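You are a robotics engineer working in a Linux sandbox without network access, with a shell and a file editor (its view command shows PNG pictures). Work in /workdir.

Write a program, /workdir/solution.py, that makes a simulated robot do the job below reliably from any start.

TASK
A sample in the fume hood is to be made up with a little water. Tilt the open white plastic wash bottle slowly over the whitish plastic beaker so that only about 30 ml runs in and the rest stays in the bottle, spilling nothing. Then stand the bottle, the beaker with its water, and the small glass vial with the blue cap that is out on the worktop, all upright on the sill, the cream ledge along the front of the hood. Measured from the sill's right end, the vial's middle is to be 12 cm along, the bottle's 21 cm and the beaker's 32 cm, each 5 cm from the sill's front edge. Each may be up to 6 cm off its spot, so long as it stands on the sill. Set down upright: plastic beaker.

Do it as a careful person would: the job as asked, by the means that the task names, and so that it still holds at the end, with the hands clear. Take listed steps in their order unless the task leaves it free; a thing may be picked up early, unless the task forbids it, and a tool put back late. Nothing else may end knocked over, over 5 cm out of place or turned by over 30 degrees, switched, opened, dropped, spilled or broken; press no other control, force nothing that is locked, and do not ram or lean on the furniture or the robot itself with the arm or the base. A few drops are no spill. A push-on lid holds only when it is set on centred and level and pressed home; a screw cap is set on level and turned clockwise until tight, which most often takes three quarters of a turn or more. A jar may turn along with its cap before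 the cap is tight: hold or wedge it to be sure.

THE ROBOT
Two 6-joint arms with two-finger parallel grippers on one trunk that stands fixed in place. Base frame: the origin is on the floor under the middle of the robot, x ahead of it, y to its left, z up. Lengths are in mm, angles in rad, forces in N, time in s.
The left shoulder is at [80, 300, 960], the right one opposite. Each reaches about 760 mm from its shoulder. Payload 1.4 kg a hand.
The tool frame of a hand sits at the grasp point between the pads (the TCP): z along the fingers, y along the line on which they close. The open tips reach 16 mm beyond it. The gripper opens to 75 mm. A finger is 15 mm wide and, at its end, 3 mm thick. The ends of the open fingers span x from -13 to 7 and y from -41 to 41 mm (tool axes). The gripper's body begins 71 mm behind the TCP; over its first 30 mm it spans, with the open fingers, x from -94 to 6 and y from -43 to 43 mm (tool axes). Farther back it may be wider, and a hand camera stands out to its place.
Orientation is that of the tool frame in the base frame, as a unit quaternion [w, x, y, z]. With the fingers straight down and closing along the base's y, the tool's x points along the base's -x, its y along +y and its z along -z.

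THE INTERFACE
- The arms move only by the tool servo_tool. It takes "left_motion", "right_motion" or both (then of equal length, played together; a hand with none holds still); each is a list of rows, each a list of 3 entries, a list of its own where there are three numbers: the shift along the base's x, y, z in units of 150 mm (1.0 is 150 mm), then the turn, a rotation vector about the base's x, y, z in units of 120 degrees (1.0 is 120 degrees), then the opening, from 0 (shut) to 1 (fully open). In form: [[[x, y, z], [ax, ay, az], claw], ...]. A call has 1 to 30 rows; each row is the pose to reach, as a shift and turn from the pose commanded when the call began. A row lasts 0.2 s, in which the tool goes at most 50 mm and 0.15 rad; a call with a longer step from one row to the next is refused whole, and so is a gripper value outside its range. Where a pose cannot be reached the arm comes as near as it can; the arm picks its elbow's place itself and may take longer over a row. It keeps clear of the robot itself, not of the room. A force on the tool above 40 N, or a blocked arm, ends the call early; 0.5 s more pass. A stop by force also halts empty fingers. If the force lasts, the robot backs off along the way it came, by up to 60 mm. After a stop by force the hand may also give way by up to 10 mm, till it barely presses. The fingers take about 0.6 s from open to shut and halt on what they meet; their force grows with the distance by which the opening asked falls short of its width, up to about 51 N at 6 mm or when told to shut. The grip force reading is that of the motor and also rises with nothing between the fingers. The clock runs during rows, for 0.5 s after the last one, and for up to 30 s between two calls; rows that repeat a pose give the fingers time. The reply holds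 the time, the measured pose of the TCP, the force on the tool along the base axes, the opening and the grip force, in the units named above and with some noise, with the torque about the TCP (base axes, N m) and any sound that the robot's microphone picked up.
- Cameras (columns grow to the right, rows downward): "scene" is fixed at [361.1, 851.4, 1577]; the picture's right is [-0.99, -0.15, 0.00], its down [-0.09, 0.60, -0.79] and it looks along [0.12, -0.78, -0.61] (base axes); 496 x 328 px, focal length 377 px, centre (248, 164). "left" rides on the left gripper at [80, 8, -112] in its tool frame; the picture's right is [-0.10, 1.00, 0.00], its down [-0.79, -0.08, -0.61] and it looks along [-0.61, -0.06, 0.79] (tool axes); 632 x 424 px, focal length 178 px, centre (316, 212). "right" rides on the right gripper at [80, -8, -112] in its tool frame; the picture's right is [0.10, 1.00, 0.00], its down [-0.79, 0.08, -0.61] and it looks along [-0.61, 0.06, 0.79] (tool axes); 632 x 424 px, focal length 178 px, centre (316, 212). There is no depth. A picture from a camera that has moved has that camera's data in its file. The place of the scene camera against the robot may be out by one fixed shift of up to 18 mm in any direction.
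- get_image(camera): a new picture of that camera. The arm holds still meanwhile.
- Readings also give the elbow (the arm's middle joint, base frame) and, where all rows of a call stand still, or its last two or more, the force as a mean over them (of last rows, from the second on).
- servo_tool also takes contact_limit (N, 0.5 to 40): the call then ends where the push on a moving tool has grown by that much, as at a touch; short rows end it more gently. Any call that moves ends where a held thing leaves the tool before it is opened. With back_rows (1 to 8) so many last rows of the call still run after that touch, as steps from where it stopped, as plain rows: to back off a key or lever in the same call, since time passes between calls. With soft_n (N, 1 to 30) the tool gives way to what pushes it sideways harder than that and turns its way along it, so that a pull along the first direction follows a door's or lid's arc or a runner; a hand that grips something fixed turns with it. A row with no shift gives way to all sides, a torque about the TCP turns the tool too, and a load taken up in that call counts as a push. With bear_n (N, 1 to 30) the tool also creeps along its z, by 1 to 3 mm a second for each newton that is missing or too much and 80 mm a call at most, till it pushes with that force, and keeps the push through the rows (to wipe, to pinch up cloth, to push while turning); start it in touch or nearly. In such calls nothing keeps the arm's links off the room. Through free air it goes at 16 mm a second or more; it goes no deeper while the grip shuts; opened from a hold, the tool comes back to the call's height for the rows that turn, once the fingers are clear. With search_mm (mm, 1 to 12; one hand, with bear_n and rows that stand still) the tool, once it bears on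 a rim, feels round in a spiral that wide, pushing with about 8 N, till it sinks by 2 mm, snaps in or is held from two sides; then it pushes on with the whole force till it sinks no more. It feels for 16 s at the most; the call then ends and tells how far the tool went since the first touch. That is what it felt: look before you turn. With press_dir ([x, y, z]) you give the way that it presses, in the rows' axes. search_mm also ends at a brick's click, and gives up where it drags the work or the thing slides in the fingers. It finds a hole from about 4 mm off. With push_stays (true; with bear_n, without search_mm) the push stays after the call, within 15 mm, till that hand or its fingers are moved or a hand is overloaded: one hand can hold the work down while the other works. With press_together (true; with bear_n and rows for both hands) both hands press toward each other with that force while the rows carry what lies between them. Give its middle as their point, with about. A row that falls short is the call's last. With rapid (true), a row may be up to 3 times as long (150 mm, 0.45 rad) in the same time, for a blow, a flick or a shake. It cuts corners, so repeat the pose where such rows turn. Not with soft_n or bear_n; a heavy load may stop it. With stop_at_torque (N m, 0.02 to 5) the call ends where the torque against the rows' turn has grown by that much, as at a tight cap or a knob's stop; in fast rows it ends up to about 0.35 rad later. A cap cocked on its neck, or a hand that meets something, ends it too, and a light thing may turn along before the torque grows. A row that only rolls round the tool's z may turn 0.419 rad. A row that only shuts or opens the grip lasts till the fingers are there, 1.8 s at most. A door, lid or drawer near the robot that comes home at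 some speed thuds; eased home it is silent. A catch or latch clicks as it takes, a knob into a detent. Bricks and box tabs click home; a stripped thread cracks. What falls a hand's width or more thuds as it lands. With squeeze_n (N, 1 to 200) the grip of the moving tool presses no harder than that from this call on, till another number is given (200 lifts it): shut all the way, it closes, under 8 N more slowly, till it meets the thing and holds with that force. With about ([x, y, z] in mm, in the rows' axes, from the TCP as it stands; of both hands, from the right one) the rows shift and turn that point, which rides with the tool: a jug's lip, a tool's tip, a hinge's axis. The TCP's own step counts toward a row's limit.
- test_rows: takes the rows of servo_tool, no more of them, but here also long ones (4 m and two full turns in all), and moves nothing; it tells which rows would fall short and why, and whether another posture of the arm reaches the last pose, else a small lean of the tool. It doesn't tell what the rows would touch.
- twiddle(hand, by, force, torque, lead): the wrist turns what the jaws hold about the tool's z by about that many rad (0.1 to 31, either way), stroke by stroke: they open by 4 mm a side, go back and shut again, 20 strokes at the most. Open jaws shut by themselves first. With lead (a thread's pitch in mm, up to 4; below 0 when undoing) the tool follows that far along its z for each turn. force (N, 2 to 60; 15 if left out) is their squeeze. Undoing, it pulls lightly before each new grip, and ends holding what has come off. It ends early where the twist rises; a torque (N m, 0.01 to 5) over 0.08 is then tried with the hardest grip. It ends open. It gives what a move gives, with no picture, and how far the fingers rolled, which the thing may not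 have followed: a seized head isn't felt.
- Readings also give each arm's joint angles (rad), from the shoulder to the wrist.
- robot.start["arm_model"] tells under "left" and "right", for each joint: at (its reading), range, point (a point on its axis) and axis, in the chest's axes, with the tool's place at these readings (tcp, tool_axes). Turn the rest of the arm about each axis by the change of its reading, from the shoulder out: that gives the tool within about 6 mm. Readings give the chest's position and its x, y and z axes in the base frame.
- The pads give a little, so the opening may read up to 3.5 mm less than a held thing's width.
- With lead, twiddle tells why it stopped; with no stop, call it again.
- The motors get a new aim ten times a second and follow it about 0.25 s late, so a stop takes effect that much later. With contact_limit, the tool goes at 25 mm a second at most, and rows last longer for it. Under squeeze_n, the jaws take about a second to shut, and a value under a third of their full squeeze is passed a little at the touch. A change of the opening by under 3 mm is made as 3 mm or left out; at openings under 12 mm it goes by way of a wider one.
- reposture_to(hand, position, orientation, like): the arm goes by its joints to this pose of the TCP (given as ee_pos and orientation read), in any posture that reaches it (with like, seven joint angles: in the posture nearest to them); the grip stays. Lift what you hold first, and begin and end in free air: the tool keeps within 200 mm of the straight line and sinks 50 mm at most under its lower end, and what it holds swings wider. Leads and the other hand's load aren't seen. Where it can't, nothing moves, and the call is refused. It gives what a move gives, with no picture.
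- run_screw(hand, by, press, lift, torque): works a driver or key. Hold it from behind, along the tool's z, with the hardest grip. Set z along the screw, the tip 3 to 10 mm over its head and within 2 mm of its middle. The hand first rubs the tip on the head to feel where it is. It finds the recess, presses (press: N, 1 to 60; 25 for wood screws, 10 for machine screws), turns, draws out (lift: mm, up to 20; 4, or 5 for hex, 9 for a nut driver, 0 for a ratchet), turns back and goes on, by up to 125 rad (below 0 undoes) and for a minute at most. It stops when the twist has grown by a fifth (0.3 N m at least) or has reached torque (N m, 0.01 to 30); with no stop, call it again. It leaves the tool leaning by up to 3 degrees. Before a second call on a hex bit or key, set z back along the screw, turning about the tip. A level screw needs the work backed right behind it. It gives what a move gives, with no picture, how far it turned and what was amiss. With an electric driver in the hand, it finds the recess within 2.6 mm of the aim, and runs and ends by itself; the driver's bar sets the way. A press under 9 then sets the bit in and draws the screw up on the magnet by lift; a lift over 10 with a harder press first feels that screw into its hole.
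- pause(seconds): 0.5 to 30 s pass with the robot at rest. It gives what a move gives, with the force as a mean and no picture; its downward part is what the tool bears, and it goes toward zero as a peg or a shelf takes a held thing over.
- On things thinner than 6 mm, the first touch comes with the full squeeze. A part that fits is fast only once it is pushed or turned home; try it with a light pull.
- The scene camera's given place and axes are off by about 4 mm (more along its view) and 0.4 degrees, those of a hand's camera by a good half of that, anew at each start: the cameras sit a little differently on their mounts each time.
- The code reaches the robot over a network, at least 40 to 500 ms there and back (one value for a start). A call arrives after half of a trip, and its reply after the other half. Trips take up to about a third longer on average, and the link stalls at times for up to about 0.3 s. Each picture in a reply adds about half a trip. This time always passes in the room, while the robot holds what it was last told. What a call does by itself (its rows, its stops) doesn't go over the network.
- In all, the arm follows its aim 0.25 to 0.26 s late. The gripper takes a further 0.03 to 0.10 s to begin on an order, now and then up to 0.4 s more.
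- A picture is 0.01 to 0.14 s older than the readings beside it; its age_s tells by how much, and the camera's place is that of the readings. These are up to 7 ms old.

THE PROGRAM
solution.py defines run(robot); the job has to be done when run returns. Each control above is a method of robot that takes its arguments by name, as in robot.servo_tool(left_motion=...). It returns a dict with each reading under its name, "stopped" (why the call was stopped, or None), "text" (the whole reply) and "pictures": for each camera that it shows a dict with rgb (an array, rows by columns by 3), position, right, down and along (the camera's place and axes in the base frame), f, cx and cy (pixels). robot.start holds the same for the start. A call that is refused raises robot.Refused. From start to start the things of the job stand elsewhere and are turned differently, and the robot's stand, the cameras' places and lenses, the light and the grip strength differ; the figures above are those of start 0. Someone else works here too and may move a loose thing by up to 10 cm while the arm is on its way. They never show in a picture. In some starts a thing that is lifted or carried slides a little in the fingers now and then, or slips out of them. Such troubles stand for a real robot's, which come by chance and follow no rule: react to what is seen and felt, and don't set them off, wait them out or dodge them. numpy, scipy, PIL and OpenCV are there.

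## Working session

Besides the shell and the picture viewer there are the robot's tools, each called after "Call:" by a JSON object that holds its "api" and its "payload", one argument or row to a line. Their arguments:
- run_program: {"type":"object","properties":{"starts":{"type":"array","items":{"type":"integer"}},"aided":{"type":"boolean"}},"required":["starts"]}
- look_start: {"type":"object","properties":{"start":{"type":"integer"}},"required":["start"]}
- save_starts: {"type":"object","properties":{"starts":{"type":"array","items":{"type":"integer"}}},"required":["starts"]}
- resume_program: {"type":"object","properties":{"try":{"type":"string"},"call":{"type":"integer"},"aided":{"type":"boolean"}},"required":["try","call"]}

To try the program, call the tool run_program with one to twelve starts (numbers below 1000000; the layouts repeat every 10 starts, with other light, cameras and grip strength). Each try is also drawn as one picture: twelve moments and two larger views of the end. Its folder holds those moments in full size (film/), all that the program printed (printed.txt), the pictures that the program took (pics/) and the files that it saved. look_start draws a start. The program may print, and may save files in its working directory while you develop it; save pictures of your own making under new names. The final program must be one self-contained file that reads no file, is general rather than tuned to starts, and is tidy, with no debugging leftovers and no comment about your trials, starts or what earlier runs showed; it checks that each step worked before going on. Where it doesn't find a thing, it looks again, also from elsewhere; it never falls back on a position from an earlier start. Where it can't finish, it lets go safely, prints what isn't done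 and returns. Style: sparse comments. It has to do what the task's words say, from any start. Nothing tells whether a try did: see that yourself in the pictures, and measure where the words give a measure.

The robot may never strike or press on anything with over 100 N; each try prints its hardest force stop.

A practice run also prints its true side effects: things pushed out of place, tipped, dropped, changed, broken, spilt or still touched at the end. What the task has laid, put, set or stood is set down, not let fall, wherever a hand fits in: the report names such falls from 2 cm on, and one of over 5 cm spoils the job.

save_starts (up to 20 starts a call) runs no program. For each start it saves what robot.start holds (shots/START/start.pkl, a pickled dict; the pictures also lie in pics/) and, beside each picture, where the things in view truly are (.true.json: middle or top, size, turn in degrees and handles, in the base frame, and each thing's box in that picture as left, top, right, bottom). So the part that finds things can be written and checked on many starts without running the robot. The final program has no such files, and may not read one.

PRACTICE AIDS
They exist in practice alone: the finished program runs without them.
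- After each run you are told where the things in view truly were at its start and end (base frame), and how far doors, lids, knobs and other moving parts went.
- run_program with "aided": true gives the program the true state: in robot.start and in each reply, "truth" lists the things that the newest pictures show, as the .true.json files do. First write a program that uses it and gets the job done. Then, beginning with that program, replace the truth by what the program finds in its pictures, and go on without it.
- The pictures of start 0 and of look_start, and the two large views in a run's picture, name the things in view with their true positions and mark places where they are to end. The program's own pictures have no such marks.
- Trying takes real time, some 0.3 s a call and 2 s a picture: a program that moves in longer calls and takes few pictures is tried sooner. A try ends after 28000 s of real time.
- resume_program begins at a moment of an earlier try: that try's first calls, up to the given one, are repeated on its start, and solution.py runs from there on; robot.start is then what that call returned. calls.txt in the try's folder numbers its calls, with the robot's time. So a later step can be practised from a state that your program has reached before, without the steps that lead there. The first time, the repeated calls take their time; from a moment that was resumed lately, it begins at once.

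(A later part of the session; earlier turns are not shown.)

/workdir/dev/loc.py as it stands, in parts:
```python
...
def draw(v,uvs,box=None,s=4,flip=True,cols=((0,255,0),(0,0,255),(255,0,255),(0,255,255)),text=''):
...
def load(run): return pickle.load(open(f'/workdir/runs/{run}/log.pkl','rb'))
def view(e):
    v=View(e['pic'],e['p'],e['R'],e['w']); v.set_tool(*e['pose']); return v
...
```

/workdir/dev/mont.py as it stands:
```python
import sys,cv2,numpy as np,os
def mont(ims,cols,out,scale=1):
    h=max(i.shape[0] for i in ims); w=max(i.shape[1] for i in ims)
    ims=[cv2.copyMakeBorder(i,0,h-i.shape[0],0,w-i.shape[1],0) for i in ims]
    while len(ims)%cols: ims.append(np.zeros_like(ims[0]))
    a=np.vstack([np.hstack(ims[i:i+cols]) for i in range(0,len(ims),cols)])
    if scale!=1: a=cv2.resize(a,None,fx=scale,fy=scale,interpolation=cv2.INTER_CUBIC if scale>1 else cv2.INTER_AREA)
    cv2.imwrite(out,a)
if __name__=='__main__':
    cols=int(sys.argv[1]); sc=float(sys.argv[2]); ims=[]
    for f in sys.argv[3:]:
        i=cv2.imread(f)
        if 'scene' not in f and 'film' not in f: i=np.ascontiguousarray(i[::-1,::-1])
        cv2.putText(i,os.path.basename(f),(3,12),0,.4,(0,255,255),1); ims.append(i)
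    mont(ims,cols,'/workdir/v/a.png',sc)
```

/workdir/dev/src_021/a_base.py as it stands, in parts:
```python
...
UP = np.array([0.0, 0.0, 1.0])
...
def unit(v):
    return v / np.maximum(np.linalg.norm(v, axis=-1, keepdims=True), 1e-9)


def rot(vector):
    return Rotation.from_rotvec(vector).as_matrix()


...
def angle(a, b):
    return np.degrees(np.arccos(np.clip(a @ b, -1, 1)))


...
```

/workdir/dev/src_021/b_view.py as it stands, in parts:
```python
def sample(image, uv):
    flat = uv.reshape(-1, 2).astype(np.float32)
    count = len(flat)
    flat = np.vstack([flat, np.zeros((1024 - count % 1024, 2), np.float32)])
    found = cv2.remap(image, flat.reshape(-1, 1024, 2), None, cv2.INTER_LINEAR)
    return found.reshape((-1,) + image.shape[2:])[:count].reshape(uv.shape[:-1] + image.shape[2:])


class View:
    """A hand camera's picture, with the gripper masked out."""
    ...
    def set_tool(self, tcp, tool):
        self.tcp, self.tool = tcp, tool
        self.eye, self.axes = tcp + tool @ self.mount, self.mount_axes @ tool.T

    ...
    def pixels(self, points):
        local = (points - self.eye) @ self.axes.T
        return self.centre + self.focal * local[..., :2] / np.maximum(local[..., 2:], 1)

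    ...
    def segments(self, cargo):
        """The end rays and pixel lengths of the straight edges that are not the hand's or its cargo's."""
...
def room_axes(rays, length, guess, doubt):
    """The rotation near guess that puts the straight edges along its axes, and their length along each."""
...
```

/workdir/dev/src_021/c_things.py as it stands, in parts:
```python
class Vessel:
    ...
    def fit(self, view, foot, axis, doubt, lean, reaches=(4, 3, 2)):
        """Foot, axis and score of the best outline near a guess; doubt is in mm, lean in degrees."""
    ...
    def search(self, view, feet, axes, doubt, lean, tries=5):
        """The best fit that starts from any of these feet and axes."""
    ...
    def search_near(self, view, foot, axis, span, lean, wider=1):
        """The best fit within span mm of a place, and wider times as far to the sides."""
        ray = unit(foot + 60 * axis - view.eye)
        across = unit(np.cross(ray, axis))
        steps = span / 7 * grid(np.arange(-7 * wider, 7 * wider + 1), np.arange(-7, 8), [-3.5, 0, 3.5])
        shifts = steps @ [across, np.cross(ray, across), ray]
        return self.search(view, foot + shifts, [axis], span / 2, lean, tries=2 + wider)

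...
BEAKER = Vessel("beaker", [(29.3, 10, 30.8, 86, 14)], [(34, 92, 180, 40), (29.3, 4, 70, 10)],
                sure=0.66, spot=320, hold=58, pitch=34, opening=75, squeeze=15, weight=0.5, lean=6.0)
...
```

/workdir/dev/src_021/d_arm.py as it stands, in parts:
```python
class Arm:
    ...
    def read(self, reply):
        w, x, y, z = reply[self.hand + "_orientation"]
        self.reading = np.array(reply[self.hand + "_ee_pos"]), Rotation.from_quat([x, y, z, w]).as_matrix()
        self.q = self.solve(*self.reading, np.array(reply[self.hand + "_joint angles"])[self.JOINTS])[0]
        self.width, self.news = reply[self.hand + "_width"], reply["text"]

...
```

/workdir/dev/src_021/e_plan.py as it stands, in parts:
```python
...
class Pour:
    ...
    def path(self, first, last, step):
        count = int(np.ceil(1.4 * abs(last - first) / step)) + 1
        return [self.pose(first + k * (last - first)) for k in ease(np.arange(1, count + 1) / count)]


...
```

View /workdir/runs/021_start5212/film.png

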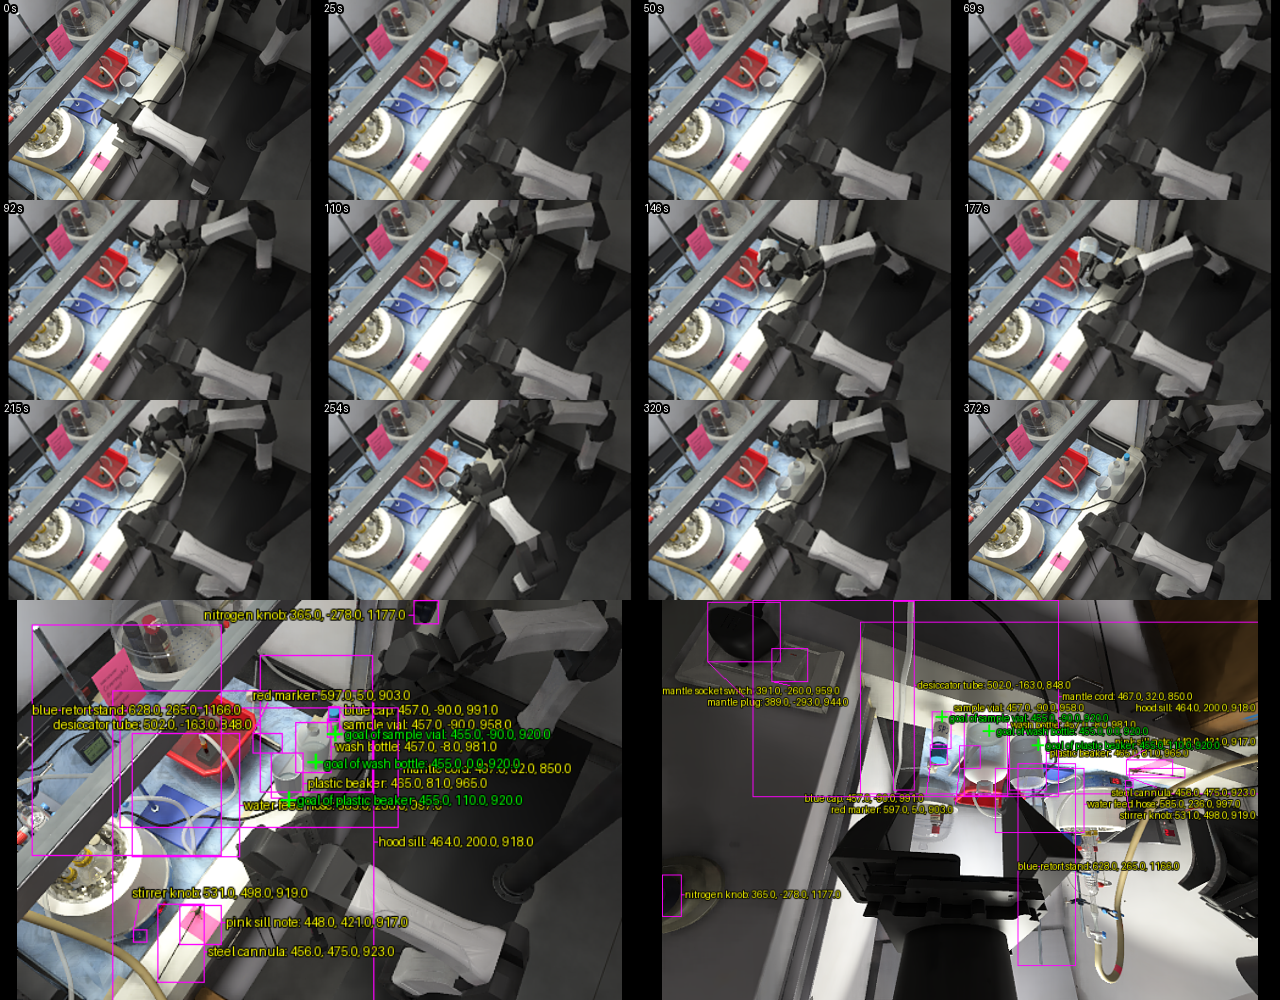

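```bash
cd /workdir && cat > dev/t91.py <<'E'
exec(open('/workdir/dev/loc.py').read())
import os,re,json
from scipy.ndimage import gaussian_filter1d as g1
e=[x for x in load('016_start2906') if x['cam']=='left'][0]; ref=view(e); ims=[]
def depth(v,f,a):
    front=unit(np.cross(np.cross(a,v.eye-f),a)); th=np.radians(np.linspace(-35,35,40)); z=np.arange(-4,30,0.1)
    P=f+(28.2*rot(th[:,None]*a)@front)[None]+z[:,None,None]*a
    d=g1(np.median(np.log(sample(v.smooth,v.pixels(P)).mean(2)+5),1),3,order=1)
    return z[np.argmin(np.where((z>8)&(z<26),d,0))]
for d in sorted(glob.glob('/workdir/runs/%s_*'%sys.argv[1])):
    files=sorted(glob.glob(d+'/pics/*_left.json')); calls=[int(os.path.basename(f)[:3]) for f in files]; tops=[]
    for fn in files[-5:]:
        j={k:np.array(x) for k,x in json.load(open(fn)).items()}; j['rgb']=cv2.imread(fn[:-4]+'png')[...,::-1]
        tool=Rotation.from_matrix(np.array([j[k] for k in('right','down','along')]).T@ref.mount_axes).as_matrix(); tcp=j['position']-tool@ref.mount
        v=View(j,tcp,tool,66.); rays,length=v.segments(np.zeros((0,3))); ax=room_axes(rays,length,np.eye(3),0.08)[0]
        v.set_tool(np.array([0.,0,200]),ax.T@tool)
        best=max((BEAKER.search_near(v,v.tcp+back*v.tool[:,2]-60*UP,UP,14,1.5) for back in (5,103)),key=lambda r:r[2])
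        if best[2]>0.62 and angle(best[1],UP)<4:
            f,a,sc=BEAKER.fit(v,best[0],UP,4,0.5); tops.append(depth(v,f,a)); keep=v,f,a
            if len(tops)==2: show=keep
    ml=re.search(r'about (\d+)',open(d+'/printed.txt').read()).group(1)
    print(d.split('start')[1],'program',ml,'line',np.array(tops),'-> %.1f ml'%((np.median(tops)-2.7)*2.5))
    v,f,a=show if len(tops)>1 else keep
    front=unit(np.cross(np.cross(a,v.eye-f),a)); ring=f+np.median(tops)*a+28.2*rot(np.radians([-60,-50,-40,40,50,60])[:,None]*a)@front
    c=v.pixels(f+20*a); ims.append(draw(v,[v.pixels(ring)],box=(c[0]-52,c[1]-40,c[0]+52,c[1]+38),s=3,text='%s: %s ml'%(d.split('start')[1],ml)))
mont(ims,4,'/workdir/v/a.png')
E
python3 dev/t91.py 021
```

```text
4000 program 30 line [23.6 14.2 14.2 15.6] -> 30.5 ml
4111 program 30 line [14.8 15.8] -> 31.5 ml
4222 program 30 line [14.8 15.  16.  15.8] -> 31.8 ml
4333 program 28 line [13.  13.2 13.1 13.2] -> 26.1 ml
4444 program 30 line [14.5 14.7 14.5 14.6] -> 29.6 ml
4555 program 30 line [16.1 14.9 15.7 14.7] -> 31.5 ml
4666 program 27 line [12.9 13.2 13.4 14.1] -> 26.5 ml
4777 program 31 line [14.6 14.7 14.1] -> 29.8 ml
4888 program 29 line [15.8 14.5 15.  23.3 15.2] -> 31.3 ml
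4999 program 30 line [15.1 14.3 14.3 14.2] -> 29.0 ml
5106 program 33 line [16.5 25.5 25.5 15.9] -> 45.8 ml
5212 program 28 line [14.4 13.1 13.1 13.4] -> 26.4 ml
```

View /workdir/v/a.png

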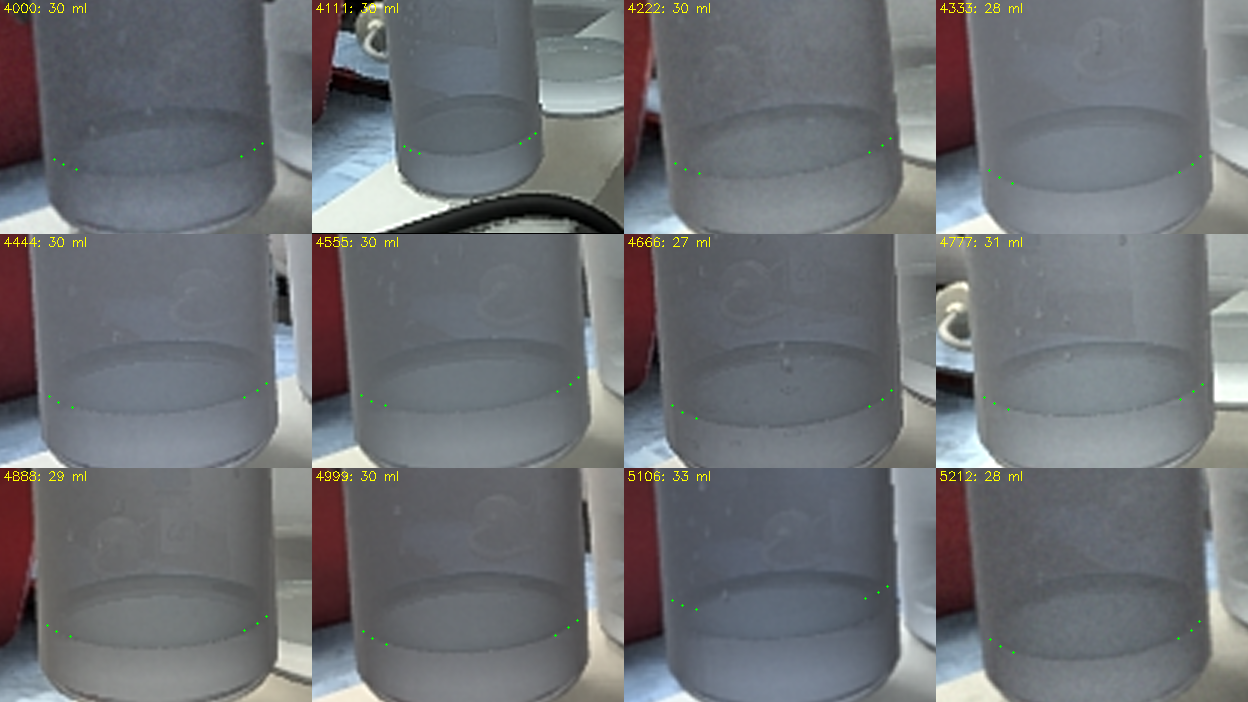

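```bash
cd /workdir && sed -e "s/(z>8)&(z<26)/(z>8)\&(z<21.5)/" -e "s#runs/%s_\*'%sys.argv\[1\]#runs/021_start5106'#" -e "s/mont(ims,4,.*//" dev/t91.py > dev/t92.py && cat >> dev/t92.py <<'E'
for run in ('4333','5212'):
    fs=sorted(glob.glob('/workdir/runs/021_start%s/pics/*_right.png'%run))
    for fn in [f for f in fs if 20<=int(os.path.basename(f)[:3])][:3]:
        im=np.ascontiguousarray(cv2.imread(fn)[::-1,::-1][60:400,130:500]); cv2.putText(im,run+' '+os.path.basename(fn),(3,12),0,.42,(0,255,255),1); ims.append(im)
    if run=='4333': ims.append(ims[0]*0)
mont(ims,4,'/workdir/v/a.png')
E
python3 dev/t92.py; md5sum solution.py runs/021_start4000/solution.py
```

```text
5106 program 33 line [16.5 16.  15.8 15.9] -> 33.1 ml
1ecf2bd1391d8518522b1aa34bc1dcd4  solution.py
1ecf2bd1391d8518522b1aa34bc1dcd4  runs/021_start4000/solution.py
```

View /workdir/v/a.png

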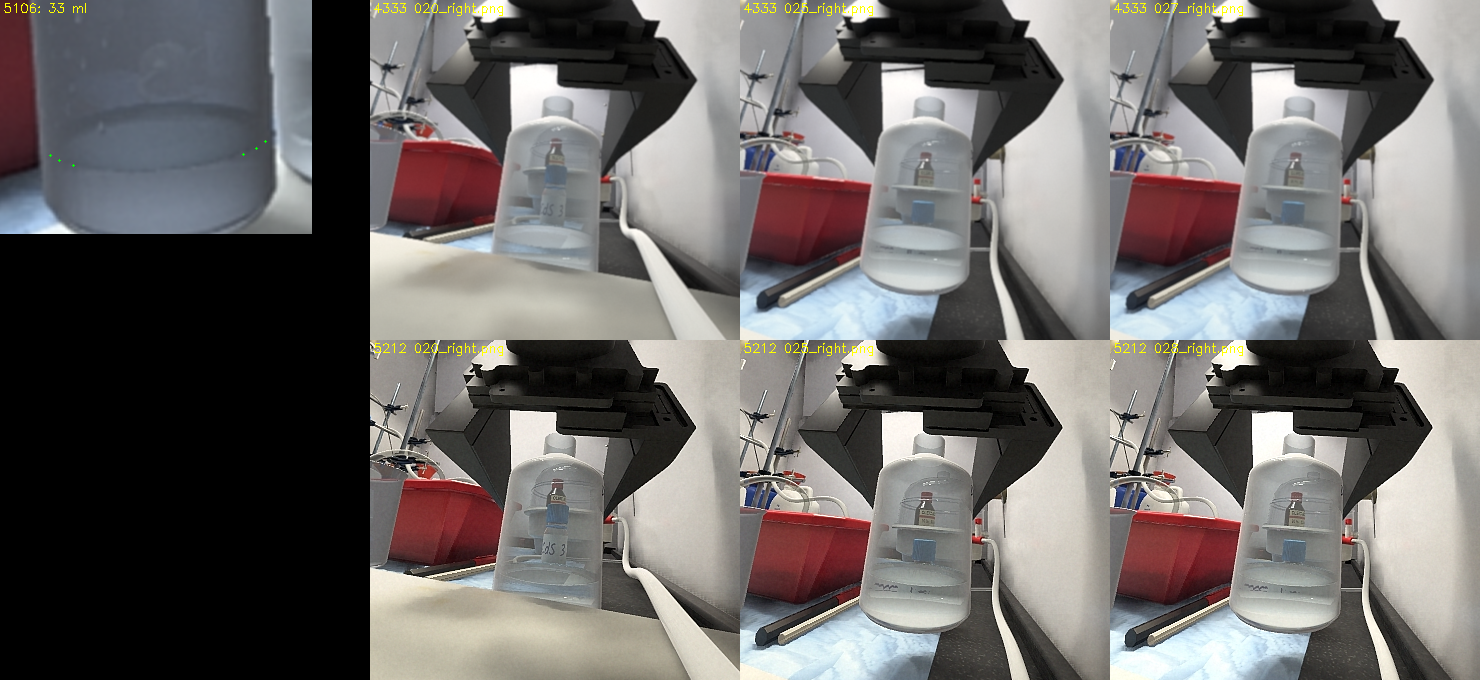

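```bash
cd /workdir && python3 - <<'E'
import glob,os,cv2,numpy as np,sys
sys.path.insert(0,'dev'); from mont import mont
ims=[]
for run in ('4333','5212'):
    fs=sorted(glob.glob('/workdir/runs/021_start%s/pics/*_right.png'%run))
    for fn in [f for f in fs if 29<=int(os.path.basename(f)[:3])][:2]:
        im=np.ascontiguousarray(cv2.imread(fn)[::-1,::-1][120:420,150:480]); cv2.putText(im,run+' '+os.path.basename(fn),(3,12),0,.42,(0,255,255),1); ims.append(im)
mont(ims,4,'/workdir/v/a.png')
E
grep -n -B3 -A1 "left the tool" runs/014_start513/trace.txt runs/014_start816/trace.txt | cut -c1-190 | head -14
```

```text
runs/014_start513/trace.txt-22-[15 38s]     near wash bottle [143.7 106.7 -23.9] tilt 0.7 score 0.77 tool [ 3.  -1.   1.9] pitch 24.6 roll -0.1
runs/014_start513/trace.txt-23-[16 40s] grip right 71.1 30.4
runs/014_start513/trace.txt-24-[17 43s] move right pick 5 to [142.9 107.3  57.2] miss [-0.4 -0.8 -1.5] [-0.2  0.3 -0.3] bias [ 1 -2  1  2  0 -2] w 71.1
runs/014_start513/trace.txt:25:[18 46s]   >> stopped in row 8 (right hand): the held thing left the tool; the commanded pose is now the measured one
runs/014_start513/trace.txt-26-[21 52s] move right release 3 to [145.6 108.2 108.2] miss [-0.  -0.  -0.4] [-0. -0. -0.] bias [ 1 -2  1  2  0 -2] w 25.8
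runs/014_start513/trace.txt-27-[22 53s] grip right 75.0 0.1
runs/014_start513/trace.txt-28-[23 58s] move right release 15 to [107.2 100.8 119.9] miss [-0.8 -0.7 -0.7] [-0.1 -0.2 -0.1] bias [ 1 -2  1  2  0 -2] w 75.0
runs/014_start513/trace.txt-29-[24 61s] move right release 7 to [ 53.   90.5 143.4] miss [-0.1 -1.1 -0.9] [ 0.  -0.1 -0.1] bias [ 2 -1 -3  6  1 -1] w 75.0
runs/014_start513/trace.txt:30:[24 61s] TROUBLE the right arm stopped in row 8 (right hand): the held thing left the tool; the commanded pose is now the measured one
runs/014_start513/trace.txt-31-[25 64s] move right survey>park 9 to [ -5. 130. 172.] miss [-0.6  0.6  0.5] [-0.3  0.  -0.1] bias [-1 -2  1  2 -4 -3] w 75.0
--
runs/014_start816/trace.txt-22-[15 32s]     near wash bottle [141.2 102.7 -23.2] tilt 0.6 score 0.81 tool [4.3 0.1 1.7] pitch 24.5 roll 0.3
runs/014_start816/trace.txt-23-[16 34s] grip right 71.1 29.8
runs/014_start816/trace.txt-24-[17 36s] move right pick 5 to [141.6 102.8  58.8] miss [-0.4 -0.5 -1.7] [-0.2  0.2  0. ] bias [ 0  0  1 -6  3  4] w 71.1
```

View /workdir/v/a.png

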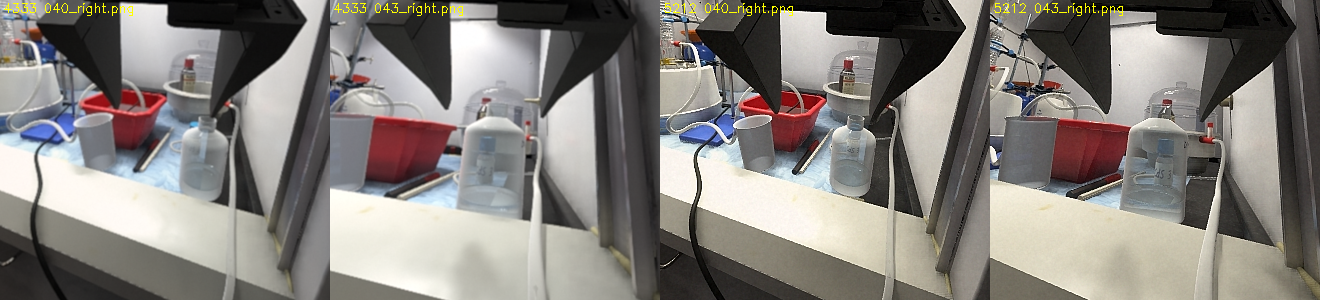

